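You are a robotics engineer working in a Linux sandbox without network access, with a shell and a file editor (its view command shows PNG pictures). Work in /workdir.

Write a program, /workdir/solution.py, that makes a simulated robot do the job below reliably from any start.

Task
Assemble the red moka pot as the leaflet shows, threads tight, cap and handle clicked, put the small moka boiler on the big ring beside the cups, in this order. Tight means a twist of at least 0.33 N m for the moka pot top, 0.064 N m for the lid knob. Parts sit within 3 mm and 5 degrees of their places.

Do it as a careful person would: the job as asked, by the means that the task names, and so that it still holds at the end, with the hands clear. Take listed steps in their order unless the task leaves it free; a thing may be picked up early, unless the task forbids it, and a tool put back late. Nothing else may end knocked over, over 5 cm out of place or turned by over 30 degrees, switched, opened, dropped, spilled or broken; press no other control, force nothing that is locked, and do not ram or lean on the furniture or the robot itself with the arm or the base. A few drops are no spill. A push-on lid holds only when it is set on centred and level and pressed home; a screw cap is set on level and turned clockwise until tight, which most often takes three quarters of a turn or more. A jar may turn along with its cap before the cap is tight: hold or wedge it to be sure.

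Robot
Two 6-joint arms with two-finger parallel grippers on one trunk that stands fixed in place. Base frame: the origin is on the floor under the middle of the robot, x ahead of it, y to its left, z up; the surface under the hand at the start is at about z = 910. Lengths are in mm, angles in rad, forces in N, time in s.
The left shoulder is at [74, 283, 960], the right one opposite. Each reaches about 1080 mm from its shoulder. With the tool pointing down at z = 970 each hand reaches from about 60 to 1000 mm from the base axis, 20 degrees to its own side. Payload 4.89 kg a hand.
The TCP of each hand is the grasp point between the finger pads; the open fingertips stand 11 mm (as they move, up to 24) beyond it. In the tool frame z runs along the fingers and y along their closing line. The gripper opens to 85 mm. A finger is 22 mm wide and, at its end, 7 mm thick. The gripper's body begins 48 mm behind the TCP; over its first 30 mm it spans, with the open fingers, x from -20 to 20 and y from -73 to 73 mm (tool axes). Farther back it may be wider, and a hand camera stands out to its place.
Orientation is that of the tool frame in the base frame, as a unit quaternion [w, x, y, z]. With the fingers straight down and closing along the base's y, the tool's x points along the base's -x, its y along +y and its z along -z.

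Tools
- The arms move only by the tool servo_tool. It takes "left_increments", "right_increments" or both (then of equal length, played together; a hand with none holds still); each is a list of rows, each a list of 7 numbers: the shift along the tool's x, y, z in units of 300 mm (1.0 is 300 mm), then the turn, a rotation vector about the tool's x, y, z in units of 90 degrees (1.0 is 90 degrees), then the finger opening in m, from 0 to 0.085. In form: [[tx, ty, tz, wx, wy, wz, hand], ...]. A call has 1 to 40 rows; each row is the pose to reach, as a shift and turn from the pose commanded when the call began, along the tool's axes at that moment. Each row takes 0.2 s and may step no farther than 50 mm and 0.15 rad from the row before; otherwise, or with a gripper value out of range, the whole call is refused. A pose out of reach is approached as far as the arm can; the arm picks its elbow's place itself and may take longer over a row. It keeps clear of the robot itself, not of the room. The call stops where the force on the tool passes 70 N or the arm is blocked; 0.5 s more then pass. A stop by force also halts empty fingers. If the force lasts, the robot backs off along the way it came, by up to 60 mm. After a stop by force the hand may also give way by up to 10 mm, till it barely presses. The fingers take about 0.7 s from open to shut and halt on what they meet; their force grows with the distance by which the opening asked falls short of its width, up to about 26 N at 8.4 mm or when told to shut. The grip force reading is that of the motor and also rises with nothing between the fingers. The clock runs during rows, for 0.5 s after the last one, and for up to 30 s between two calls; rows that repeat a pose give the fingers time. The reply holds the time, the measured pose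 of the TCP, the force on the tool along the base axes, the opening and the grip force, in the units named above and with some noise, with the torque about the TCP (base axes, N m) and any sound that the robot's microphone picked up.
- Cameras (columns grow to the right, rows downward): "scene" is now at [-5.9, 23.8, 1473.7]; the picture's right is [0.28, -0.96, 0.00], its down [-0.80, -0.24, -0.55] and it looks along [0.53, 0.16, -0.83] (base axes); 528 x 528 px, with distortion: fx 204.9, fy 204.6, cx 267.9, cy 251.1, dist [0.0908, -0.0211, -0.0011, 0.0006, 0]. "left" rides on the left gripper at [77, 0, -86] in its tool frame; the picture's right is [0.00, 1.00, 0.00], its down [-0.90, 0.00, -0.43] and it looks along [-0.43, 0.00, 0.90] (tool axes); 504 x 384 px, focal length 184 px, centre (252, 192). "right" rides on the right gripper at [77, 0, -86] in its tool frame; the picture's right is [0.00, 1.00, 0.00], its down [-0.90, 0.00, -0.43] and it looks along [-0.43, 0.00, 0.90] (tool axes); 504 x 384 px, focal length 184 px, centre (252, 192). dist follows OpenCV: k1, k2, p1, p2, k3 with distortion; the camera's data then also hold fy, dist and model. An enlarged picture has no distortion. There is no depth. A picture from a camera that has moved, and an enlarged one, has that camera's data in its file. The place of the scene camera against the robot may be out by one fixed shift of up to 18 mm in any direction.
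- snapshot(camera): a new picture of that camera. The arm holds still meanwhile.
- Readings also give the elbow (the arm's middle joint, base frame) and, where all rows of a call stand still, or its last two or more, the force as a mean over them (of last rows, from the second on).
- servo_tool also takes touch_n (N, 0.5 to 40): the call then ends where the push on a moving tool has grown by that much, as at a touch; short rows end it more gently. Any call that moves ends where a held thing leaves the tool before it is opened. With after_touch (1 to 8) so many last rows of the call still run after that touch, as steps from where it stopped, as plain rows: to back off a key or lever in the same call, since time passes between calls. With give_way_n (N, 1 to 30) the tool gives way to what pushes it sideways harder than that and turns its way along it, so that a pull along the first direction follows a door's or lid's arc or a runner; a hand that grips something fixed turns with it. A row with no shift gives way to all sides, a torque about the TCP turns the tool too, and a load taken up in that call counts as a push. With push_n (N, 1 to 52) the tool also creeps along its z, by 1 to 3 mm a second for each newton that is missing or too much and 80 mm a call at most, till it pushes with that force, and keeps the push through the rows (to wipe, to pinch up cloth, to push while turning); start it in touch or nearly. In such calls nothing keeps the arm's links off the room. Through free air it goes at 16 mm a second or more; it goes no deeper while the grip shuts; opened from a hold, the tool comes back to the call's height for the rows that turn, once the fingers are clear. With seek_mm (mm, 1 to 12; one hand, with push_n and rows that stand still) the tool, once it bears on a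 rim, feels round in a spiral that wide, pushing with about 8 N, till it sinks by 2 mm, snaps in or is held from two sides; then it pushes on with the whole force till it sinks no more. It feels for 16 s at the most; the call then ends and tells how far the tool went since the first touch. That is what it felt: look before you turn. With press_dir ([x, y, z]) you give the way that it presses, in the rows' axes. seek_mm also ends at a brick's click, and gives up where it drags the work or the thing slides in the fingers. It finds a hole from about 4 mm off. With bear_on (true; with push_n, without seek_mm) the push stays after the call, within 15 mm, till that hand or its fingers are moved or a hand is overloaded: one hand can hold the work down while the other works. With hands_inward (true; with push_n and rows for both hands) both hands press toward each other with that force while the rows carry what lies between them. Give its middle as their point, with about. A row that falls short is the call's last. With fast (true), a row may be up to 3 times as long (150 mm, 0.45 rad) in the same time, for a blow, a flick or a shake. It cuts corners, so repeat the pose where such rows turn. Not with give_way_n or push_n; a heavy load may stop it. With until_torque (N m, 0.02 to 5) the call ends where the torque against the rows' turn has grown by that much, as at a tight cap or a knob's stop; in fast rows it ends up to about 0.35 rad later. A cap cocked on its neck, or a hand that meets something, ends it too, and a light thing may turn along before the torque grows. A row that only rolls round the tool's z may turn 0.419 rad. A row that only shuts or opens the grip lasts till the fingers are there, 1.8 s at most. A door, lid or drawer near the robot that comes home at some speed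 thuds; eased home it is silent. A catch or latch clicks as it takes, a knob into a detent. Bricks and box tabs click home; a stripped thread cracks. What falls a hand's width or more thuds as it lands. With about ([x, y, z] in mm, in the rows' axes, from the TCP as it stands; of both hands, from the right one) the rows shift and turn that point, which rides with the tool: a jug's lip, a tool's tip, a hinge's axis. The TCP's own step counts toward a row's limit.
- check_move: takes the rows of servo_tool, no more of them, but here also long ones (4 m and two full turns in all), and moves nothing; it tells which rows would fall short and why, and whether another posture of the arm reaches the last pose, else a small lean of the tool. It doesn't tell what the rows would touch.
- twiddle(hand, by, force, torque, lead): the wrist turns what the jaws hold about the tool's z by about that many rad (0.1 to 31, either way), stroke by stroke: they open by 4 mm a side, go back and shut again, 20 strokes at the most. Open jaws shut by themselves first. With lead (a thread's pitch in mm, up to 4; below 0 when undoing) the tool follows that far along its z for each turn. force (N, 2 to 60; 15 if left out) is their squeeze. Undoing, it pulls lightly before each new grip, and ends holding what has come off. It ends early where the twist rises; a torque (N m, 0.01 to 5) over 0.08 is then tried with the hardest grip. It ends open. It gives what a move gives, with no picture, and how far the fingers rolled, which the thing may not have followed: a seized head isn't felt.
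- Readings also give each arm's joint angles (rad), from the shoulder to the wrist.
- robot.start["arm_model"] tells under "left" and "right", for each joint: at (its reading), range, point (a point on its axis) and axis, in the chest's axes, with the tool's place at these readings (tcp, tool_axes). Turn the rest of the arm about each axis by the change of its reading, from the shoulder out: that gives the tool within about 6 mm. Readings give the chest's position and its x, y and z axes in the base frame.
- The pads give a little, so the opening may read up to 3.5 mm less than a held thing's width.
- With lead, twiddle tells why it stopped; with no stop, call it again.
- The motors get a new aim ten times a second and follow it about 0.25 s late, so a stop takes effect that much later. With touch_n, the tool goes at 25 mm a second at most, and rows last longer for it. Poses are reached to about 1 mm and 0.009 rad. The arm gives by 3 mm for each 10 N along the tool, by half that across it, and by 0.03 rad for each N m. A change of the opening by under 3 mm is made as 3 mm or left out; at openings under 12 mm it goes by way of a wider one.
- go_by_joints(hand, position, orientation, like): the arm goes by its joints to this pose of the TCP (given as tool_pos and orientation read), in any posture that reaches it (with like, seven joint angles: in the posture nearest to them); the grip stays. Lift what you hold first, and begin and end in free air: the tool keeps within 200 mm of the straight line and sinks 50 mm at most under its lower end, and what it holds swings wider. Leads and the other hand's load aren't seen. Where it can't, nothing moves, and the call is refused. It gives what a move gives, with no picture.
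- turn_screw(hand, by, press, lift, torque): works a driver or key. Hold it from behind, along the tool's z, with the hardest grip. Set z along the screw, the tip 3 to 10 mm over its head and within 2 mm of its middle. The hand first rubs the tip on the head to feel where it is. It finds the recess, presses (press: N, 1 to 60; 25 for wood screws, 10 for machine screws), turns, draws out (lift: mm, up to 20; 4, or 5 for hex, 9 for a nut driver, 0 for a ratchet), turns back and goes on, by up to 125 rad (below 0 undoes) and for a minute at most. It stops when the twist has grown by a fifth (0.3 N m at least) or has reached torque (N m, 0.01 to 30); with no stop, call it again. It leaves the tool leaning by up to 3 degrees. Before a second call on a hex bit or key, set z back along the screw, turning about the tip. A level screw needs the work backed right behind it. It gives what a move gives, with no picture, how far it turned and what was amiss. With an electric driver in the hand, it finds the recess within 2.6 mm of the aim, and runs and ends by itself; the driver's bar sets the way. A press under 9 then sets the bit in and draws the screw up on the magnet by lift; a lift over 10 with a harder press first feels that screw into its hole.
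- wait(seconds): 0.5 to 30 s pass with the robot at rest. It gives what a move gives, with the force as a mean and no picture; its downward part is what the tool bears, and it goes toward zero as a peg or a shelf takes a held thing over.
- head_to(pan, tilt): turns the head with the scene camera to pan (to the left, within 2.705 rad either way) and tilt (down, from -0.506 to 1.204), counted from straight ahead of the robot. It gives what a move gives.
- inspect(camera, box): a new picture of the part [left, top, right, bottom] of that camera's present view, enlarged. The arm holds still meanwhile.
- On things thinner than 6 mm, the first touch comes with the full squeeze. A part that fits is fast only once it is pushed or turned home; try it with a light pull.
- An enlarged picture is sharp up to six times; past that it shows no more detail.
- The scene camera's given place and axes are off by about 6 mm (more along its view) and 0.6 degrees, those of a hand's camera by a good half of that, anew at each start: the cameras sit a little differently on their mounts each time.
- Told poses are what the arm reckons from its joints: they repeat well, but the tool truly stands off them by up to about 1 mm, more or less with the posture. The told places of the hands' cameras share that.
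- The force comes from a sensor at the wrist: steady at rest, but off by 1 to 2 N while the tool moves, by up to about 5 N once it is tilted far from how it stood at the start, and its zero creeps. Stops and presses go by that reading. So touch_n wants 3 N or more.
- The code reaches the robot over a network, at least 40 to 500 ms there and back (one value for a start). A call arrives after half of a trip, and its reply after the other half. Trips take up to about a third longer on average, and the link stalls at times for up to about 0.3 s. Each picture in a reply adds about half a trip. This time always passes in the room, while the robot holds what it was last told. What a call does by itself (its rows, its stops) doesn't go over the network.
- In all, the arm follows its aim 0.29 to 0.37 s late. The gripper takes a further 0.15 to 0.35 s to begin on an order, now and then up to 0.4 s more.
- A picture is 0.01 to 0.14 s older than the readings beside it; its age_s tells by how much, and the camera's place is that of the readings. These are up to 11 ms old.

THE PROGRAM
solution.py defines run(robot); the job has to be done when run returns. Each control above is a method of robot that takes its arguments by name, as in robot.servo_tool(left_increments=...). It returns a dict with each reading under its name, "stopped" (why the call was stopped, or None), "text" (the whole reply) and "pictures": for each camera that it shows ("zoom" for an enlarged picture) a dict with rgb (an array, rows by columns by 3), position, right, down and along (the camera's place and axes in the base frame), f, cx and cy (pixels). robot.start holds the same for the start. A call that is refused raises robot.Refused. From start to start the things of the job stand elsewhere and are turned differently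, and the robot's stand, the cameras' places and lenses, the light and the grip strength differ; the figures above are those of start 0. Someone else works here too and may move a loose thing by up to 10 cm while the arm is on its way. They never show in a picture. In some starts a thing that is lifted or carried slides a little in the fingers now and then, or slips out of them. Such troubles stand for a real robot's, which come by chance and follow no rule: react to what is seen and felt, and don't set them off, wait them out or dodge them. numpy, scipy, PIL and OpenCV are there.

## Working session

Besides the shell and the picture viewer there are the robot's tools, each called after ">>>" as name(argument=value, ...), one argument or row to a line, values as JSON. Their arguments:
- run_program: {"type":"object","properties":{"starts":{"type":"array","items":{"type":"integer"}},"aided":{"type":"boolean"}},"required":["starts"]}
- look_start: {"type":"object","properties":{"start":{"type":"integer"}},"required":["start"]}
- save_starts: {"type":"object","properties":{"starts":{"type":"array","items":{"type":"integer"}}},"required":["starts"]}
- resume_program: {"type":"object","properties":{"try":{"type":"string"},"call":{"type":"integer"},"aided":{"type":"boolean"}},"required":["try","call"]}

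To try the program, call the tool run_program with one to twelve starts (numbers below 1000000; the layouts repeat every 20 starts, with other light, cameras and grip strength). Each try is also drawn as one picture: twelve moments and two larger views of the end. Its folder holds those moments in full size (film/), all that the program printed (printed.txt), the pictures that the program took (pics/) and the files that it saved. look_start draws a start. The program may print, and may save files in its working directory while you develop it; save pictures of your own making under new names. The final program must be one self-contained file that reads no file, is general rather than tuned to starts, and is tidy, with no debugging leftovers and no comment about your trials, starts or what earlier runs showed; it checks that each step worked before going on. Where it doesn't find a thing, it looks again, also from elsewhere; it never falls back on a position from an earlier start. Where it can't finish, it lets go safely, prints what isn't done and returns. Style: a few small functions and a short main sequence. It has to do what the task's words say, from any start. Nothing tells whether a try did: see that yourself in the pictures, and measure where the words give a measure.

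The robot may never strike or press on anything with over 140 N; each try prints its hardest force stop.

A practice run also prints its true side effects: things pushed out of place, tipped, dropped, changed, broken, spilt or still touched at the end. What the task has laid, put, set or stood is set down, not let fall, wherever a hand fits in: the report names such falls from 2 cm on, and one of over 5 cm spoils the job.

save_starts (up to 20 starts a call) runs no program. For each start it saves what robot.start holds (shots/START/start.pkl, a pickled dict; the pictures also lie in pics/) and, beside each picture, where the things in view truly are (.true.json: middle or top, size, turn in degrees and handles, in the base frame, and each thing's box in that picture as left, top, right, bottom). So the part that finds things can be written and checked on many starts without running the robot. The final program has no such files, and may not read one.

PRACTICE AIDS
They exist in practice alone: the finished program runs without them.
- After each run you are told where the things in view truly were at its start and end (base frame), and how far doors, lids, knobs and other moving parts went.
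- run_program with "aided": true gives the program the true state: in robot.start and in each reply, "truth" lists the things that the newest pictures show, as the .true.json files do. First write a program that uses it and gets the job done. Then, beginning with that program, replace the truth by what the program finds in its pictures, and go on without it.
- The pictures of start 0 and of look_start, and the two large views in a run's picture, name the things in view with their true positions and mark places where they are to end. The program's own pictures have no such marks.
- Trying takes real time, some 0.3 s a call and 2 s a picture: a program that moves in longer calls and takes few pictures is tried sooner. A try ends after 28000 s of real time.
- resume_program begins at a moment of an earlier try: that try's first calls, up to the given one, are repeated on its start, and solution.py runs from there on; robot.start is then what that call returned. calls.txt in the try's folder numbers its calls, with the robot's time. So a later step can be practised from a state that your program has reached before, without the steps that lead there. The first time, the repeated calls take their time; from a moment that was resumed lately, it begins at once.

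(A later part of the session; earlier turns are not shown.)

>>> run_program(
  starts=[100,101,102,103,104,105,106,107,108,109,110,111],
  aided=true,
)

```text
start 100: the program ran to its end; ended at 1049 s after 592 calls; force stops 0; side effects: none; picture: runs/045_start100/film.png
truly, at the start (base frame, mm): small moka boiler middle [510.0, 81.0, 939.0], turned -110.0 degrees; moka pot funnel middle [510.0, 247.0, 944.0], turned -165.0 degrees; sieve insert middle [381.0, 521.0, 918.0], turned 60.0 degrees; coffee pad middle [558.0, 404.0, 921.0], turned -91.0 degrees; rubber gasket middle [406.0, 381.0, 929.0], turned -90.0 degrees; filter disc middle [406.0, 281.0, 928.0], turned -90.0 degrees; moka pot lid middle [520.0, -54.0, 930.0], turned -67.0 degrees; moka pot top middle [371.0, 111.0, 950.0], turned -161.0 degrees; splash cap middle [378.0, -41.0, 926.0], turned 20.0 degrees; moka pot handle middle [406.0, -89.0, 926.0], turned -86.0 degrees; lid knob middle [458.0, -157.0, 928.0], turned -13.0 degrees; big ring beside the cups top [745.0, -195.0, 912.0], turned -90.0 degrees; short beech board middle [459.0, -99.0, 914.0], turned -86.0 degrees; long beech board middle [451.0, 331.0, 924.0], turned -90.0 degrees; saucer middle [680.0, 260.0, 918.0], turned -90.0 degrees; espresso cup middle [645.0, 80.0, 938.0], turned 150.0 degrees
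truly, at the end (base frame, mm): small moka boiler middle [747.0, -196.0, 941.0], turned 65.0 degrees; moka pot funnel middle [745.0, -196.0, 946.0], turned 8.0 degrees; sieve insert middle [745.0, -196.0, 960.0], turned -83.0 degrees; coffee pad middle [746.0, -195.0, 961.0], turned 71.0 degrees; rubber gasket middle [745.0, -196.0, 972.0], turned 86.0 degrees; filter disc middle [745.0, -196.0, 974.0], turned 38.0 degrees; moka pot lid middle [745.0, -195.0, 1045.0], turned -163.0 degrees; moka pot top middle [741.0, -196.0, 999.0], turned -180.0 degrees; splash cap middle [745.0, -196.0, 1022.0], turned 6.0 degrees; moka pot handle middle [693.0, -195.0, 1004.0], turned 179.0 degrees; lid knob middle [745.0, -195.0, 1058.0], turned -123.0 degrees; big ring beside the cups top [745.0, -195.0, 912.0], turned -90.0 degrees; moka pot leaflet middle [441.0, -502.0, 1043.0], turned -98.0 degrees; kitchen scale tare button middle [664.0, 535.0, 929.0], slid to -0.0 (shut 0.0, open 2.0); long beech board middle [451.0, 331.0, 924.0], turned -90.0 degrees
truly, parts that move: kitchen scale tare button slides from 0 (shut) to 2 (open) mm: -0 at the start, -0 to -0 on the way, -0 at the end; espresso maker lid turns from 0 (shut) to 108 (open) degrees: -0 at the start, -0 to -0 on the way, -0 at the end; front left ring knob turns from 0 (shut) to 285 (open) degrees: 0 at the start, 0 to 0 on the way, 0 at the end; swing-top jar lid turns from 0 (shut) to 192 (open) degrees: 192 at the start, 192 to 192 on the way, 192 at the end; swing-top jar clasp turns from 0 (shut) to 75 (open) degrees: 33 at the start, 33 to 33 on the way, 33 at the end; top cutlery unit drawer slides from 0 (shut) to 475 (open) mm: 0 at the start, 0 to 0 on the way, 0 at the end; pantry cupboard drawer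 slides from 0 (shut) to 475 (open) mm: 0 at the start, 0 to 0 on the way, 0 at the end; oven mode dial turns from 0 (shut) to 270 (open) degrees: 0 at the start, 0 to 0 on the way, 0 at the end
The moka pot is assembled and stands on the ring.
real 1369 cpu 133

start 101: the program ran to its end; ended at 979 s after 599 calls; force stops 0; side effects: none; picture: runs/045_start101/film.png
truly, at the start (base frame, mm): small moka boiler middle [525.0, -33.0, 939.0], turned -124.0 degrees; moka pot funnel middle [578.0, 275.0, 936.0], turned -32.0 degrees; sieve insert middle [532.0, 366.0, 918.0], turned 29.0 degrees; coffee pad middle [335.0, 5.0, 916.0], turned -176.0 degrees; rubber gasket middle [395.0, 225.0, 929.0], turned -90.0 degrees; filter disc middle [395.0, 125.0, 928.0], turned -90.0 degrees; moka pot lid middle [585.0, -303.0, 924.0], turned -58.0 degrees; moka pot top middle [521.0, -150.0, 956.0], turned -136.0 degrees; splash cap middle [439.0, -17.0, 918.0], turned 95.0 degrees; moka pot handle middle [390.0, -257.0, 926.0], turned -88.0 degrees; lid knob middle [388.0, -36.0, 920.0], turned -80.0 degrees; big ring beside the cups top [745.0, -345.0, 912.0], turned -90.0 degrees; long beech board middle [440.0, 175.0, 924.0], turned -90.0 degrees; short beech board middle [443.0, -270.0, 914.0], turned -88.0 degrees; saucer middle [700.0, 250.0, 918.0], turned -90.0 degrees; saucer middle [680.0, 110.0, 918.0], turned -90.0 degrees
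truly, at the end (base frame, mm): small moka boiler middle [748.0, -345.0, 941.0], turned 82.0 degrees; moka pot funnel middle [745.0, -345.0, 946.0], turned 173.0 degrees; sieve insert middle [746.0, -344.0, 960.0], turned -156.0 degrees; coffee pad middle [745.0, -344.0, 961.0], turned 121.0 degrees; rubber gasket middle [745.0, -344.0, 972.0], turned 115.0 degrees; filter disc middle [745.0, -344.0, 974.0], turned -170.0 degrees; moka pot lid middle [745.0, -345.0, 1045.0], turned -96.0 degrees; moka pot top middle [741.0, -345.0, 999.0], turned -180.0 degrees; splash cap middle [745.0, -345.0, 1022.0], turned 110.0 degrees; moka pot handle middle [693.0, -345.0, 1004.0], turned 180.0 degrees; lid knob middle [745.0, -345.0, 1058.0], turned -163.0 degrees; big ring beside the cups top [745.0, -345.0, 912.0], turned -90.0 degrees; moka pot leaflet middle [453.0, -635.0, 1043.0], turned -95.0 degrees; espresso maker lid middle [910.0, -628.0, 1080.0], turned to -0.0 degrees (shut 0.0, open 108.0)
truly, parts that move: swing-top jar lid turns from 0 (shut) to 192 (open) degrees: 192 at the start, 192 to 192 on the way, 192 at the end; front left ring knob turns from 0 (shut) to 285 (open) degrees: 0 at the start, 0 to 0 on the way, 0 at the end; rear left ring knob turns from 0 (shut) to 285 (open) degrees: 0 at the start, 0 to 0 on the way, 0 at the end; espresso maker lid turns from 0 (shut) to 108 (open) degrees: -0 at the start, -0 to -0 on the way, -0 at the end; kitchen scale tare button slides from 0 (shut) to 2 (open) mm: -0 at the start, -0 to -0 on the way, -0 at the end; top cutlery unit drawer slides from 0 (shut) to 475 (open) mm: 0 at the start, 0 to 0 on the way, 0 at the end; pantry cupboard drawer slides from 0 (shut) to 475 (open) mm: 0 at the start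, 0 to 0 on the way, 0 at the end; oven mode dial turns from 0 (shut) to 270 (open) degrees: 0 at the start, 0 to 0 on the way, 0 at the end
The moka pot is assembled and stands on the ring.
real 1313 cpu 131

start 102: the program ran to its end; ended at 1045 s after 607 calls; force stops 0; side effects: none; picture: runs/045_start102/film.png
truly, at the start (base frame, mm): small moka boiler middle [513.0, 126.0, 939.0], turned -82.0 degrees; moka pot funnel middle [435.0, 513.0, 936.0], turned -70.0 degrees; sieve insert middle [575.0, 263.0, 918.0], turned -94.0 degrees; coffee pad middle [388.0, 40.0, 916.0], turned 127.0 degrees; rubber gasket middle [390.0, 406.0, 929.0], turned -94.0 degrees; filter disc middle [383.0, 306.0, 928.0], turned -94.0 degrees; moka pot lid middle [333.0, -205.0, 928.0], turned 177.0 degrees; moka pot top middle [547.0, -39.0, 955.0], turned -3.0 degrees; splash cap middle [351.0, -36.0, 926.0], turned 104.0 degrees; moka pot handle middle [387.0, -111.0, 926.0], turned -90.0 degrees; lid knob middle [569.0, -133.0, 920.0], turned -120.0 degrees; big ring beside the cups top [745.0, -195.0, 912.0], turned -90.0 degrees; short beech board middle [440.0, -125.0, 914.0], turned -90.0 degrees; moka pot leaflet middle [447.0, -516.0, 1043.0], turned -100.0 degrees; long beech board middle [431.0, 353.0, 924.0], turned -94.0 degrees; espresso cup middle [645.0, 80.0, 938.0], turned 150.0 degrees
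truly, at the end (base frame, mm): small moka boiler middle [743.0, -196.0, 941.0], turned -58.0 degrees; moka pot funnel middle [744.0, -195.0, 946.0], turned 29.0 degrees; sieve insert middle [745.0, -195.0, 960.0], turned -84.0 degrees; coffee pad middle [745.0, -196.0, 961.0], turned 148.0 degrees; rubber gasket middle [745.0, -195.0, 972.0], turned -69.0 degrees; filter disc middle [744.0, -195.0, 974.0], turned 18.0 degrees; moka pot lid middle [744.0, -195.0, 1045.0], turned 166.0 degrees; moka pot top middle [740.0, -195.0, 999.0], turned 180.0 degrees; splash cap middle [745.0, -195.0, 1022.0], turned 148.0 degrees; moka pot handle middle [692.0, -194.0, 1004.0], turned 180.0 degrees; lid knob middle [744.0, -195.0, 1058.0], turned -148.0 degrees; big ring beside the cups top [745.0, -195.0, 912.0], turned -90.0 degrees; moka pot leaflet middle [447.0, -516.0, 1043.0], turned -100.0 degrees; long beech board middle [431.0, 353.0, 924.0], turned -94.0 degrees; kitchen scale tare button middle [664.0, 535.0, 929.0], slid to -0.0 (shut 0.0, open 2.0)
truly, parts that move: kitchen scale tare button slides from 0 (shut) to 2 (open) mm: -0 at the start, -0 to -0 on the way, -0 at the end; espresso maker lid turns from 0 (shut) to 108 (open) degrees: -0 at the start, -0 to -0 on the way, -0 at the end; swing-top jar lid turns from 0 (shut) to 192 (open) degrees: 192 at the start, 192 to 192 on the way, 192 at the end; timer dial turns from 0 (shut) to 300 (open) degrees: 0 at the start, 0 to 0 on the way, 0 at the end; pantry cupboard drawer slides from 0 (shut) to 475 (open) mm: 0 at the start, 0 to 0 on the way, 0 at the end; top cutlery unit drawer slides from 0 (shut) to 475 (open) mm: 0 at the start, 0 to 0 on the way, 0 at the end; oven mode dial turns from 0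 (shut) to 270 (open) degrees: 0 at the start, 0 to 0 on the way, 0 at the end; oven temperature dial turns from 0 (shut) to 260 (open) degrees: 0 at the start, 0 to 0 on the way, 0 at the end
The moka pot is assembled and stands on the ring.
real 1410 cpu 170

start 103: the program ran to its end; ended at 921 s after 599 calls; force stops 0; side effects: none; picture: runs/045_start103/film.png
truly, at the start (base frame, mm): small moka boiler middle [486.0, 10.0, 939.0], turned 173.0 degrees; moka pot funnel middle [425.0, 434.0, 944.0], turned 101.0 degrees; sieve insert middle [375.0, 166.0, 923.0], turned 140.0 degrees; coffee pad middle [567.0, 326.0, 916.0], turned 0.0 degrees; rubber gasket middle [380.0, 361.0, 929.0], turned -89.0 degrees; filter disc middle [382.0, 261.0, 928.0], turned -89.0 degrees; moka pot lid middle [579.0, -249.0, 924.0], turned -90.0 degrees; moka pot top middle [392.0, -249.0, 958.0], turned -101.0 degrees; splash cap middle [345.0, -20.0, 918.0], turned -31.0 degrees; moka pot handle middle [387.0, -161.0, 926.0], turned -90.0 degrees; lid knob middle [417.0, -109.0, 928.0], turned -163.0 degrees; big ring beside the cups top [745.0, -245.0, 912.0], turned -90.0 degrees; short beech board middle [440.0, -175.0, 914.0], turned -90.0 degrees; long beech board middle [426.0, 313.0, 924.0], turned -89.0 degrees; espresso cup middle [645.0, 30.0, 938.0], turned 150.0 degrees
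truly, at the end (base frame, mm): small moka boiler middle [744.0, -247.0, 941.0], turned -27.0 degrees; moka pot funnel middle [745.0, -245.0, 946.0], turned -99.0 degrees; sieve insert middle [745.0, -245.0, 960.0], turned -93.0 degrees; coffee pad middle [746.0, -245.0, 961.0], turned 172.0 degrees; rubber gasket middle [744.0, -245.0, 972.0], turned 70.0 degrees; filter disc middle [745.0, -245.0, 974.0], turned 69.0 degrees; moka pot lid middle [745.0, -245.0, 1045.0], turned -147.0 degrees; moka pot top middle [741.0, -245.0, 999.0], turned 180.0 degrees; splash cap middle [745.0, -245.0, 1022.0], turned -31.0 degrees; moka pot handle middle [693.0, -245.0, 1004.0], turned -180.0 degrees; lid knob middle [745.0, -245.0, 1058.0], turned 80.0 degrees; big ring beside the cups top [745.0, -245.0, 912.0], turned -90.0 degrees; moka pot leaflet middle [455.0, -537.0, 1043.0], turned -99.0 degrees
truly, parts that move: espresso maker lid turns from 0 (shut) to 108 (open) degrees: -0 at the start, -0 to -0 on the way, -0 at the end; swing-top jar lid turns from 0 (shut) to 192 (open) degrees: 192 at the start, 192 to 192 on the way, 192 at the end; rear left ring knob turns from 0 (shut) to 285 (open) degrees: 0 at the start, 0 to 0 on the way, 0 at the end; front left ring knob turns from 0 (shut) to 285 (open) degrees: 0 at the start, 0 to 0 on the way, 0 at the end; kitchen scale tare button slides from 0 (shut) to 2 (open) mm: -0 at the start, -0 to -0 on the way, -0 at the end; pantry cupboard drawer slides from 0 (shut) to 475 (open) mm: 0 at the start, 0 to 0 on the way, 0 at the end; top cutlery unit drawer slides from 0 (shut) to 475 (open) mm: 0 at the start, 0 to 0 on the way, 0 at the end; oven mode dial turns from 0 (shut) to 270 (open) degrees: 0 at the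 start, 0 to 0 on the way, 0 at the end
The moka pot is assembled and stands on the ring.
real 1249 cpu 106

start 104: the program ran to its end; ended at 2212 s after 1129 calls; force stops 0; side effects: none; picture: runs/045_start104/film.png
truly, at the start (base frame, mm): small moka boiler middle [472.0, 23.0, 939.0], turned -25.0 degrees; moka pot funnel middle [578.0, 391.0, 927.0], turned 104.0 degrees; sieve insert middle [360.0, 8.0, 918.0], turned 163.0 degrees; coffee pad middle [555.0, 271.0, 924.0], turned 51.0 degrees; rubber gasket middle [427.0, 286.0, 929.0], turned -85.0 degrees; filter disc middle [435.0, 187.0, 928.0], turned -85.0 degrees; moka pot lid middle [587.0, -249.0, 924.0], turned 155.0 degrees; moka pot top middle [485.0, -86.0, 955.0], turned -169.0 degrees; splash cap middle [323.0, -109.0, 920.0], turned -82.0 degrees; moka pot handle middle [383.0, -201.0, 926.0], turned -92.0 degrees; lid knob middle [376.0, -64.0, 920.0], turned -12.0 degrees; big ring beside the cups top [745.0, -295.0, 912.0], turned -90.0 degrees; short beech board middle [435.0, -217.0, 914.0], turned -92.0 degrees; long beech board middle [476.0, 240.0, 924.0], turned -85.0 degrees; moka pot leaflet middle [445.0, -589.0, 1043.0], turned -98.0 degrees; espresso cup middle [645.0, -20.0, 938.0], turned 150.0 degrees
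truly, at the end (base frame, mm): small moka boiler middle [743.0, -294.0, 941.0], turned -120.0 degrees; moka pot funnel middle [745.0, -295.0, 946.0], turned -42.0 degrees; sieve insert middle [745.0, -295.0, 960.0], turned 94.0 degrees; coffee pad middle [746.0, -295.0, 961.0], turned -43.0 degrees; rubber gasket middle [745.0, -296.0, 972.0], turned 179.0 degrees; filter disc middle [745.0, -295.0, 974.0], turned -136.0 degrees; moka pot lid middle [744.0, -296.0, 1045.0], turned 139.0 degrees; moka pot top middle [741.0, -297.0, 999.0], turned -150.0 degrees; splash cap middle [745.0, -295.0, 1022.0], turned 104.0 degrees; moka pot handle middle [699.0, -321.0, 1004.0], turned -152.0 degrees; lid knob middle [744.0, -296.0, 1058.0], turned 113.0 degrees; big ring beside the cups top [745.0, -295.0, 912.0], turned -90.0 degrees; moka pot leaflet middle [445.0, -589.0, 1043.0], turned -98.0 degrees
truly, parts that move: espresso maker lid turns from 0 (shut) to 108 (open) degrees: -0 at the start, -0 to -0 on the way, -0 at the end; swing-top jar lid turns from 0 (shut) to 192 (open) degrees: 192 at the start, 192 to 192 on the way, 192 at the end; rear left ring knob turns from 0 (shut) to 285 (open) degrees: 0 at the start, 0 to 0 on the way, 0 at the end; front left ring knob turns from 0 (shut) to 285 (open) degrees: 0 at the start, 0 to 0 on the way, 0 at the end; kitchen scale tare button slides from 0 (shut) to 2 (open) mm: -0 at the start, -0 to -0 on the way, -0 at the end; pantry cupboard drawer slides from 0 (shut) to 475 (open) mm: 0 at the start, 0 to 0 on the way, 0 at the end; oven mode dial turns from 0 (shut) to 270 (open) degrees: 0 at the start, 0 to 0 on the way, 0 at the end; top cutlery unit drawer slides from 0 (shut) to 475 (open) mm: 0 at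 the start, 0 to 0 on the way, 0 at the end
Trouble: the cap has to be taken anew
Trouble: the knob is not where it was seen
Trouble: the knob does not sit right
Trouble: the knob is not to be seen
Trouble: the knob is not where it was seen
Trouble: the knob is not where it was seen
Trouble: the knob has to be taken anew
The moka pot is assembled and stands on the ring.
real 2513 cpu 479

start 105: the program ran to its end; ended at 1045 s after 633 calls; force stops 0; side effects: none; picture: runs/045_start105/film.png
truly, at the start (base frame, mm): small moka boiler middle [415.0, 10.0, 939.0], turned -165.0 degrees; moka pot funnel middle [507.0, 121.0, 936.0], turned 11.0 degrees; sieve insert middle [401.0, 115.0, 918.0], turned 29.0 degrees; coffee pad middle [312.0, 64.0, 916.0], turned 49.0 degrees; rubber gasket middle [355.0, 349.0, 929.0], turned -95.0 degrees; filter disc middle [345.0, 250.0, 928.0], turned -95.0 degrees; moka pot lid middle [537.0, -219.0, 924.0], turned 15.0 degrees; moka pot top middle [403.0, -236.0, 958.0], turned 18.0 degrees; splash cap middle [370.0, -67.0, 926.0], turned -158.0 degrees; moka pot handle middle [337.0, -161.0, 926.0], turned -90.0 degrees; lid knob middle [313.0, -27.0, 920.0], turned 154.0 degrees; big ring beside the cups top [695.0, -245.0, 912.0], turned -90.0 degrees; espresso cup middle [595.0, 30.0, 938.0], turned 150.0 degrees; long beech board middle [395.0, 295.0, 924.0], turned -95.0 degrees; saucer middle [630.0, 210.0, 918.0], turned -90.0 degrees; short beech board middle [390.0, -175.0, 914.0], turned -90.0 degrees
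truly, at the end (base frame, mm): small moka boiler middle [696.0, -242.0, 941.0], turned -170.0 degrees; moka pot funnel middle [696.0, -246.0, 946.0], turned 6.0 degrees; sieve insert middle [696.0, -245.0, 960.0], turned 118.0 degrees; coffee pad middle [695.0, -245.0, 961.0], turned 72.0 degrees; rubber gasket middle [696.0, -245.0, 972.0], turned -101.0 degrees; filter disc middle [695.0, -245.0, 974.0], turned -117.0 degrees; moka pot lid middle [696.0, -245.0, 1045.0], turned -7.0 degrees; moka pot top middle [693.0, -245.0, 999.0], turned 180.0 degrees; splash cap middle [697.0, -245.0, 1024.0], turned 157.0 degrees; moka pot handle middle [644.0, -245.0, 1004.0], turned -180.0 degrees; lid knob middle [696.0, -245.0, 1058.0], turned 131.0 degrees; big ring beside the cups top [695.0, -245.0, 912.0], turned -90.0 degrees; moka pot leaflet middle [396.0, -575.0, 1043.0], turned -97.0 degrees; espresso maker lid middle [860.0, -528.0, 1080.0], turned to -0.0 degrees (shut 0.0, open 108.0); kitchen scale tare button middle [614.0, 485.0, 929.0], slid to -0.0 (shut 0.0, open 2.0)
truly, parts that move: kitchen scale tare button slides from 0 (shut) to 2 (open) mm: -0 at the start, -0 to -0 on the way, -0 at the end; espresso maker lid turns from 0 (shut) to 108 (open) degrees: -0 at the start, -0 to -0 on the way, -0 at the end; swing-top jar lid turns from 0 (shut) to 192 (open) degrees: 192 at the start, 192 to 192 on the way, 192 at the end; front left ring knob turns from 0 (shut) to 285 (open) degrees: 0 at the start, 0 to 0 on the way, 0 at the end; rear left ring knob turns from 0 (shut) to 285 (open) degrees: 0 at the start, 0 to 0 on the way, 0 at the end; swing-top jar clasp turns from 0 (shut) to 75 (open) degrees: 33 at the start, 33 to 33 on the way,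 33 at the end; top cutlery unit drawer slides from 0 (shut) to 475 (open) mm: 0 at the start, 0 to 0 on the way, 0 at the end; oven mode dial turns from 0 (shut) to 270 (open) degrees: 0 at the start, 0 to 0 on the way, 0 at the end
Trouble: the sieve is not where it was seen
The moka pot is assembled and stands on the ring.
real 1389 cpu 155

start 106: the program ran to its end; ended at 1071 s after 621 calls; force stops 0; side effects: none; picture: runs/045_start106/film.png
truly, at the start (base frame, mm): small moka boiler middle [498.0, 85.0, 939.0], turned -84.0 degrees; moka pot funnel middle [563.0, 314.0, 944.0], turned 90.0 degrees; sieve insert middle [548.0, 170.0, 918.0], turned -141.0 degrees; coffee pad middle [464.0, 169.0, 916.0], turned 121.0 degrees; rubber gasket middle [429.0, 410.0, 929.0], turned -87.0 degrees; filter disc middle [434.0, 310.0, 928.0], turned -87.0 degrees; moka pot lid middle [532.0, -177.0, 927.0], turned -119.0 degrees; moka pot top middle [521.0, -15.0, 955.0], turned 38.0 degrees; splash cap middle [428.0, 26.0, 918.0], turned -14.0 degrees; moka pot handle middle [375.0, -91.0, 926.0], turned -97.0 degrees; lid knob middle [341.0, 93.0, 920.0], turned 46.0 degrees; big ring beside the cups top [745.0, -195.0, 912.0], turned -90.0 degrees; long beech board middle [476.0, 362.0, 924.0], turned -87.0 degrees; short beech board middle [425.0, -112.0, 914.0], turned -97.0 degrees; saucer middle [680.0, 260.0, 918.0], turned -90.0 degrees; saucer middle [700.0, 400.0, 918.0], turned -90.0 degrees
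truly, at the end (base frame, mm): small moka boiler middle [744.0, -195.0, 941.0], turned -72.0 degrees; moka pot funnel middle [746.0, -194.0, 946.0], turned -20.0 degrees; sieve insert middle [746.0, -195.0, 960.0], turned -88.0 degrees; coffee pad middle [746.0, -195.0, 961.0], turned 179.0 degrees; rubber gasket middle [746.0, -195.0, 972.0], turned -76.0 degrees; filter disc middle [746.0, -195.0, 974.0], turned -2.0 degrees; moka pot lid middle [746.0, -195.0, 1045.0], turned -115.0 degrees; moka pot top middle [742.0, -195.0, 999.0], turned 180.0 degrees; splash cap middle [746.0, -195.0, 1022.0], turned -88.0 degrees; moka pot handle middle [694.0, -194.0, 1004.0], turned 179.0 degrees; lid knob middle [746.0, -195.0, 1058.0], turned -10.0 degrees; big ring beside the cups top [745.0, -195.0, 912.0], turned -90.0 degrees; moka pot leaflet middle [447.0, -472.0, 1043.0], turned -98.0 degrees; long beech board middle [476.0, 362.0, 924.0], turned -87.0 degrees; kitchen scale tare button middle [664.0, 535.0, 929.0], slid to -0.0 (shut 0.0, open 2.0)
truly, parts that move: kitchen scale tare button slides from 0 (shut) to 2 (open) mm: -0 at the start, -0 to -0 on the way, -0 at the end; espresso maker lid turns from 0 (shut) to 108 (open) degrees: -0 at the start, -0 to -0 on the way, -0 at the end; swing-top jar lid turns from 0 (shut) to 192 (open) degrees: 192 at the start, 192 to 192 on the way, 192 at the end; rear left ring knob turns from 0 (shut) to 285 (open) degrees: 0 at the start, 0 to 0 on the way, 0 at the end; top cutlery unit drawer slides from 0 (shut) to 475 (open) mm: 0 at the start, 0 to 0 on the way, 0 at the end; pantry cupboard drawer slides from 0 (shut) to 475 (open) mm: 0 at the start, 0 to 0 on the way, 0 at the end; oven mode dial turns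 from 0 (shut) to 270 (open) degrees: 0 at the start, 0 to 0 on the way, 0 at the end
Trouble: the fingers do not close on the thing as they should
The moka pot is assembled and stands on the ring.
real 1341 cpu 115

start 107: the program ran to its end; ended at 1087 s after 615 calls; force stops 0; side effects: none; picture: runs/045_start107/film.png
truly, at the start (base frame, mm): small moka boiler middle [522.0, 26.0, 939.0], turned -73.0 degrees; moka pot funnel middle [599.0, 203.0, 936.0], turned -42.0 degrees; sieve insert middle [569.0, 115.0, 924.0], turned -89.0 degrees; coffee pad middle [544.0, 347.0, 924.0], turned -110.0 degrees; rubber gasket middle [422.0, 304.0, 929.0], turned -89.0 degrees; filter disc middle [423.0, 204.0, 928.0], turned -89.0 degrees; moka pot lid middle [389.0, -279.0, 929.0], turned 87.0 degrees; moka pot top middle [635.0, -168.0, 953.0], turned -61.0 degrees; splash cap middle [391.0, 27.0, 918.0], turned -40.0 degrees; moka pot handle middle [437.0, -211.0, 926.0], turned -90.0 degrees; lid knob middle [407.0, -46.0, 920.0], turned -58.0 degrees; big ring beside the cups top [795.0, -295.0, 912.0], turned -90.0 degrees; long beech board middle [467.0, 255.0, 924.0], turned -89.0 degrees; saucer middle [730.0, 160.0, 918.0], turned -90.0 degrees; short beech board middle [490.0, -225.0, 914.0], turned -90.0 degrees; saucer middle [750.0, 300.0, 918.0], turned -90.0 degrees
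truly, at the end (base frame, mm): small moka boiler middle [795.0, -297.0, 941.0], turned -20.0 degrees; moka pot funnel middle [796.0, -295.0, 946.0], turned 12.0 degrees; sieve insert middle [796.0, -295.0, 960.0], turned 42.0 degrees; coffee pad middle [795.0, -295.0, 961.0], turned -56.0 degrees; rubber gasket middle [796.0, -294.0, 972.0], turned -37.0 degrees; filter disc middle [796.0, -295.0, 974.0], turned -115.0 degrees; moka pot lid middle [796.0, -294.0, 1045.0], turned 52.0 degrees; moka pot top middle [792.0, -294.0, 999.0], turned 180.0 degrees; splash cap middle [796.0, -295.0, 1022.0], turned -71.0 degrees; moka pot handle middle [744.0, -294.0, 1004.0], turned 179.0 degrees; lid knob middle [796.0, -294.0, 1058.0], turned -139.0 degrees; big ring beside the cups top [795.0, -295.0, 912.0], turned -90.0 degrees; moka pot leaflet middle [504.0, -577.0, 1043.0], turned -95.0 degrees
truly, parts that move: swing-top jar lid turns from 0 (shut) to 192 (open) degrees: 192 at the start, 192 to 192 on the way, 192 at the end; rear left ring knob turns from 0 (shut) to 285 (open) degrees: 0 at the start, 0 to 0 on the way, 0 at the end; espresso maker lid turns from 0 (shut) to 108 (open) degrees: -0 at the start, -0 to -0 on the way, -0 at the end; kitchen scale tare button slides from 0 (shut) to 2 (open) mm: -0 at the start, -0 to -0 on the way, -0 at the end; top cutlery unit drawer slides from 0 (shut) to 475 (open) mm: 0 at the start, 0 to 0 on the way, 0 at the end; pantry cupboard drawer slides from 0 (shut) to 475 (open) mm: 0 at the start, 0 to 0 on the way, 0 at the end; oven mode dial turns from 0 (shut) to 270 (open) degrees: 0 at the start, 0 to 0 on the way, 0 at the end; oven temperature dial turns from 0 (shut) to 260 (open) degrees: 0 at the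 start, 0 to 0 on the way, 0 at the end
The moka pot is assembled and stands on the ring.
real 1425 cpu 136

start 108: the program ran to its end; ended at 990 s after 604 calls; force stops 0; side effects: none; picture: runs/045_start108/film.png
truly, at the start (base frame, mm): small moka boiler middle [502.0, -25.0, 939.0], turned 13.0 degrees; moka pot funnel middle [528.0, 277.0, 944.0], turned -116.0 degrees; sieve insert middle [525.0, 442.0, 918.0], turned 176.0 degrees; coffee pad middle [611.0, 79.0, 916.0], turned 3.0 degrees; rubber gasket middle [445.0, 275.0, 929.0], turned -90.0 degrees; filter disc middle [445.0, 175.0, 928.0], turned -90.0 degrees; moka pot lid middle [627.0, -320.0, 924.0], turned -109.0 degrees; moka pot top middle [607.0, -166.0, 955.0], turned -122.0 degrees; splash cap middle [403.0, -5.0, 918.0], turned 17.0 degrees; moka pot handle middle [439.0, -212.0, 926.0], turned -89.0 degrees; lid knob middle [367.0, -265.0, 920.0], turned 78.0 degrees; big ring beside the cups top [795.0, -295.0, 912.0], turned -90.0 degrees; short beech board middle [492.0, -225.0, 914.0], turned -89.0 degrees; long beech board middle [490.0, 225.0, 924.0], turned -90.0 degrees; moka pot leaflet middle [497.0, -618.0, 1043.0], turned -98.0 degrees; espresso cup middle [695.0, -20.0, 938.0], turned 150.0 degrees
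truly, at the end (base frame, mm): small moka boiler middle [797.0, -295.0, 941.0], turned 127.0 degrees; moka pot funnel middle [795.0, -296.0, 946.0], turned -4.0 degrees; sieve insert middle [795.0, -297.0, 960.0], turned -146.0 degrees; coffee pad middle [796.0, -297.0, 961.0], turned 162.0 degrees; rubber gasket middle [795.0, -296.0, 972.0], turned 18.0 degrees; filter disc middle [796.0, -296.0, 974.0], turned 82.0 degrees; moka pot lid middle [794.0, -296.0, 1045.0], turned -135.0 degrees; moka pot top middle [791.0, -294.0, 999.0], turned 150.0 degrees; splash cap middle [795.0, -297.0, 1022.0], turned 47.0 degrees; moka pot handle middle [750.0, -270.0, 1004.0], turned 150.0 degrees; lid knob middle [794.0, -296.0, 1058.0], turned 36.0 degrees; big ring beside the cups top [795.0, -295.0, 912.0], turned -90.0 degrees; moka pot leaflet middle [497.0, -618.0, 1043.0], turned -98.0 degrees
truly, parts that move: swing-top jar lid turns from 0 (shut) to 192 (open) degrees: 192 at the start, 192 to 192 on the way, 192 at the end; rear left ring knob turns from 0 (shut) to 285 (open) degrees: 0 at the start, 0 to 0 on the way, 0 at the end; espresso maker lid turns from 0 (shut) to 108 (open) degrees: -0 at the start, -0 to -0 on the way, -0 at the end; kitchen scale tare button slides from 0 (shut) to 2 (open) mm: -0 at the start, -0 to -0 on the way, -0 at the end; top cutlery unit drawer slides from 0 (shut) to 475 (open) mm: 0 at the start, 0 to 0 on the way, 0 at the end; pantry cupboard drawer slides from 0 (shut) to 475 (open) mm: 0 at the start, 0 to 0 on the way, 0 at the end; oven mode dial turns from 0 (shut) to 270 (open) degrees: 0 at the start, 0 to 0 on the way, 0 at the end; oven temperature dial turns from 0 (shut) to 260 (open) degrees: 0 at the start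, 0 to 0 on the way, 0 at the end
The moka pot is assembled and stands on the ring.
real 1331 cpu 152

start 109: the program ran to its end; ended at 1034 s after 622 calls; force stops 0; side effects: none; picture: runs/045_start109/film.png
truly, at the start (base frame, mm): small moka boiler middle [606.0, 157.0, 939.0], turned -89.0 degrees; moka pot funnel middle [669.0, 511.0, 936.0], turned -82.0 degrees; sieve insert middle [638.0, 352.0, 926.0], turned 17.0 degrees; coffee pad middle [494.0, 201.0, 916.0], turned -83.0 degrees; rubber gasket middle [495.0, 425.0, 929.0], turned -90.0 degrees; filter disc middle [495.0, 325.0, 928.0], turned -90.0 degrees; moka pot lid middle [489.0, 124.0, 922.0], turned 91.0 degrees; moka pot top middle [673.0, 26.0, 956.0], turned 169.0 degrees; splash cap middle [464.0, 59.0, 918.0], turned -99.0 degrees; moka pot handle middle [506.0, -64.0, 926.0], turned -91.0 degrees; lid knob middle [571.0, 77.0, 920.0], turned 88.0 degrees; big ring beside the cups top [845.0, -145.0, 912.0], turned -90.0 degrees; long beech board middle [540.0, 375.0, 924.0], turned -90.0 degrees; short beech board middle [558.0, -79.0, 914.0], turned -91.0 degrees; espresso cup middle [745.0, 130.0, 938.0], turned 150.0 degrees; saucer middle [780.0, 310.0, 918.0], turned -90.0 degrees
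truly, at the end (base frame, mm): small moka boiler middle [847.0, -144.0, 941.0], turned 116.0 degrees; moka pot funnel middle [845.0, -144.0, 946.0], turned 122.0 degrees; sieve insert middle [846.0, -144.0, 960.0], turned 149.0 degrees; coffee pad middle [846.0, -143.0, 961.0], turned 59.0 degrees; rubber gasket middle [845.0, -144.0, 972.0], turned 115.0 degrees; filter disc middle [845.0, -144.0, 974.0], turned 81.0 degrees; moka pot lid middle [844.0, -145.0, 1045.0], turned -27.0 degrees; moka pot top middle [841.0, -145.0, 999.0], turned -180.0 degrees; splash cap middle [845.0, -145.0, 1022.0], turned 7.0 degrees; moka pot handle middle [793.0, -145.0, 1004.0], turned 179.0 degrees; lid knob middle [844.0, -145.0, 1058.0], turned -14.0 degrees; big ring beside the cups top [845.0, -145.0, 912.0], turned -90.0 degrees; moka pot leaflet middle [558.0, -454.0, 1043.0], turned -98.0 degrees; long beech board middle [540.0, 375.0, 924.0], turned -90.0 degrees
truly, parts that move: oven mode dial turns from 0 (shut) to 270 (open) degrees: 0 at the start, 0 to 0 on the way, 0 at the end; swing-top jar lid turns from 0 (shut) to 192 (open) degrees: 192 at the start, 192 to 192 on the way, 192 at the end; espresso maker lid turns from 0 (shut) to 108 (open) degrees: -0 at the start, -0 to -0 on the way, -0 at the end; kitchen scale tare button slides from 0 (shut) to 2 (open) mm: -0 at the start, -0 to -0 on the way, -0 at the end; top cutlery unit drawer slides from 0 (shut) to 475 (open) mm: 0 at the start, 0 to 0 on the way, 0 at the end; pantry cupboard drawer slides from 0 (shut) to 475 (open) mm: 0 at the start, 0 to 0 on the way, 0 at the end
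Trouble: the handle lands on something
Trouble: the handle lands on something
The moka pot is assembled and stands on the ring.
real 1390 cpu 146

start 110: the program ran to its end; ended at 918 s after 602 calls; force stops 0; side effects: none; picture: runs/045_start110/film.png
truly, at the start (base frame, mm): small moka boiler middle [617.0, 17.0, 939.0], turned -171.0 degrees; moka pot funnel middle [582.0, 466.0, 936.0], turned 28.0 degrees; sieve insert middle [425.0, 267.0, 918.0], turned -125.0 degrees; coffee pad middle [513.0, 76.0, 922.0], turned 108.0 degrees; rubber gasket middle [526.0, 265.0, 929.0], turned -91.0 degrees; filter disc middle [525.0, 165.0, 928.0], turned -91.0 degrees; moka pot lid middle [657.0, -256.0, 926.0], turned -164.0 degrees; moka pot top middle [644.0, -121.0, 957.0], turned 155.0 degrees; splash cap middle [493.0, -26.0, 918.0], turned -39.0 degrees; moka pot handle middle [487.0, -161.0, 926.0], turned -90.0 degrees; lid knob middle [574.0, -206.0, 928.0], turned 116.0 degrees; big ring beside the cups top [845.0, -245.0, 912.0], turned -90.0 degrees; short beech board middle [540.0, -175.0, 914.0], turned -90.0 degrees; moka pot leaflet middle [543.0, -541.0, 1043.0], turned -98.0 degrees; long beech board middle [570.0, 214.0, 924.0], turned -91.0 degrees; oven mode dial middle [425.0, -280.0, 802.0], turned to 0.0 degrees (shut 0.0, open 270.0)
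truly, at the end (base frame, mm): small moka boiler middle [847.0, -246.0, 941.0], turned 49.0 degrees; moka pot funnel middle [845.0, -244.0, 946.0], turned -107.0 degrees; sieve insert middle [845.0, -244.0, 960.0], turned 110.0 degrees; coffee pad middle [846.0, -243.0, 961.0], turned -48.0 degrees; rubber gasket middle [845.0, -245.0, 972.0], turned 127.0 degrees; filter disc middle [845.0, -245.0, 974.0], turned 117.0 degrees; moka pot lid middle [845.0, -245.0, 1045.0], turned 153.0 degrees; moka pot top middle [841.0, -245.0, 999.0], turned -180.0 degrees; splash cap middle [845.0, -245.0, 1022.0], turned 6.0 degrees; moka pot handle middle [792.0, -245.0, 1004.0], turned 180.0 degrees; lid knob middle [845.0, -245.0, 1058.0], turned 75.0 degrees; big ring beside the cups top [845.0, -245.0, 912.0], turned -90.0 degrees; moka pot leaflet middle [543.0, -541.0, 1043.0], turned -98.0 degrees
truly, parts that move: oven mode dial turns from 0 (shut) to 270 (open) degrees: 0 at the start, 0 to 0 on the way, 0 at the end; swing-top jar lid turns from 0 (shut) to 192 (open) degrees: 192 at the start, 192 to 192 on the way, 192 at the end; espresso maker lid turns from 0 (shut) to 108 (open) degrees: -0 at the start, -0 to -0 on the way, -0 at the end; kitchen scale tare button slides from 0 (shut) to 2 (open) mm: -0 at the start, -0 to -0 on the way, -0 at the end; pantry cupboard drawer slides from 0 (shut) to 475 (open) mm: 0 at the start, 0 to 0 on the way, 0 at the end; top cutlery unit drawer slides from 0 (shut) to 475 (open) mm: 0 at the start, 0 to 0 on the way, 0 at the end
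The moka pot is assembled and stands on the ring.
real 1212 cpu 119

start 111: the program ran to its end; ended at 1079 s after 667 calls; force stops 0; side effects: none; picture: runs/045_start111/film.png
truly, at the start (base frame, mm): small moka boiler middle [529.0, 50.0, 939.0], turned -34.0 degrees; moka pot funnel middle [440.0, 430.0, 936.0], turned -102.0 degrees; sieve insert middle [597.0, 432.0, 918.0], turned -180.0 degrees; coffee pad middle [622.0, 153.0, 916.0], turned 15.0 degrees; rubber gasket middle [431.0, 304.0, 929.0], turned -90.0 degrees; filter disc middle [432.0, 204.0, 928.0], turned -90.0 degrees; moka pot lid middle [502.0, -258.0, 930.0], turned -12.0 degrees; moka pot top middle [582.0, -88.0, 957.0], turned -174.0 degrees; splash cap middle [382.0, -85.0, 918.0], turned 104.0 degrees; moka pot handle middle [437.0, -161.0, 926.0], turned -90.0 degrees; lid knob middle [369.0, -176.0, 920.0], turned 124.0 degrees; big ring beside the cups top [795.0, -245.0, 912.0], turned -90.0 degrees; long beech board middle [476.0, 255.0, 924.0], turned -90.0 degrees; short beech board middle [490.0, -175.0, 914.0], turned -90.0 degrees; saucer middle [730.0, 210.0, 918.0], turned -90.0 degrees; espresso cup middle [695.0, 30.0, 938.0], turned 150.0 degrees
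truly, at the end (base frame, mm): small moka boiler middle [797.0, -242.0, 941.0], turned 170.0 degrees; moka pot funnel middle [796.0, -244.0, 946.0], turned -28.0 degrees; sieve insert middle [796.0, -245.0, 960.0], turned -54.0 degrees; coffee pad middle [796.0, -245.0, 961.0], turned -124.0 degrees; rubber gasket middle [796.0, -244.0, 972.0], turned 117.0 degrees; filter disc middle [797.0, -244.0, 974.0], turned 158.0 degrees; moka pot lid middle [796.0, -245.0, 1045.0], turned -114.0 degrees; moka pot top middle [792.0, -245.0, 999.0], turned 180.0 degrees; splash cap middle [796.0, -245.0, 1022.0], turned -167.0 degrees; moka pot handle middle [744.0, -244.0, 1004.0], turned 179.0 degrees; lid knob middle [796.0, -245.0, 1058.0], turned 68.0 degrees; big ring beside the cups top [795.0, -245.0, 912.0], turned -90.0 degrees; moka pot leaflet middle [514.0, -539.0, 1043.0], turned -98.0 degrees
truly, parts that move: oven mode dial turns from 0 (shut) to 270 (open) degrees: 0 at the start, 0 to 0 on the way, 0 at the end; swing-top jar lid turns from 0 (shut) to 192 (open) degrees: 192 at the start, 192 to 192 on the way, 192 at the end; espresso maker lid turns from 0 (shut) to 108 (open) degrees: -0 at the start, -0 to -0 on the way, -0 at the end; rear left ring knob turns from 0 (shut) to 285 (open) degrees: 0 at the start, 0 to 0 on the way, 0 at the end; kitchen scale tare button slides from 0 (shut) to 2 (open) mm: -0 at the start, -0 to -0 on the way, -0 at the end; pantry cupboard drawer slides from 0 (shut) to 475 (open) mm: 0 at the start, 0 to 0 on the way, 0 at the end; top cutlery unit drawer slides from 0 (shut) to 475 (open) mm: 0 at the start, 0 to 0 on the way, 0 at the end
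slip funnel [472. 301. 958.] REAL
Trouble: the thing has slipped out of the fingers
Trouble: the funnel is not where it was seen
The moka pot is assembled and stands on the ring.
real 1473 cpu 167
```

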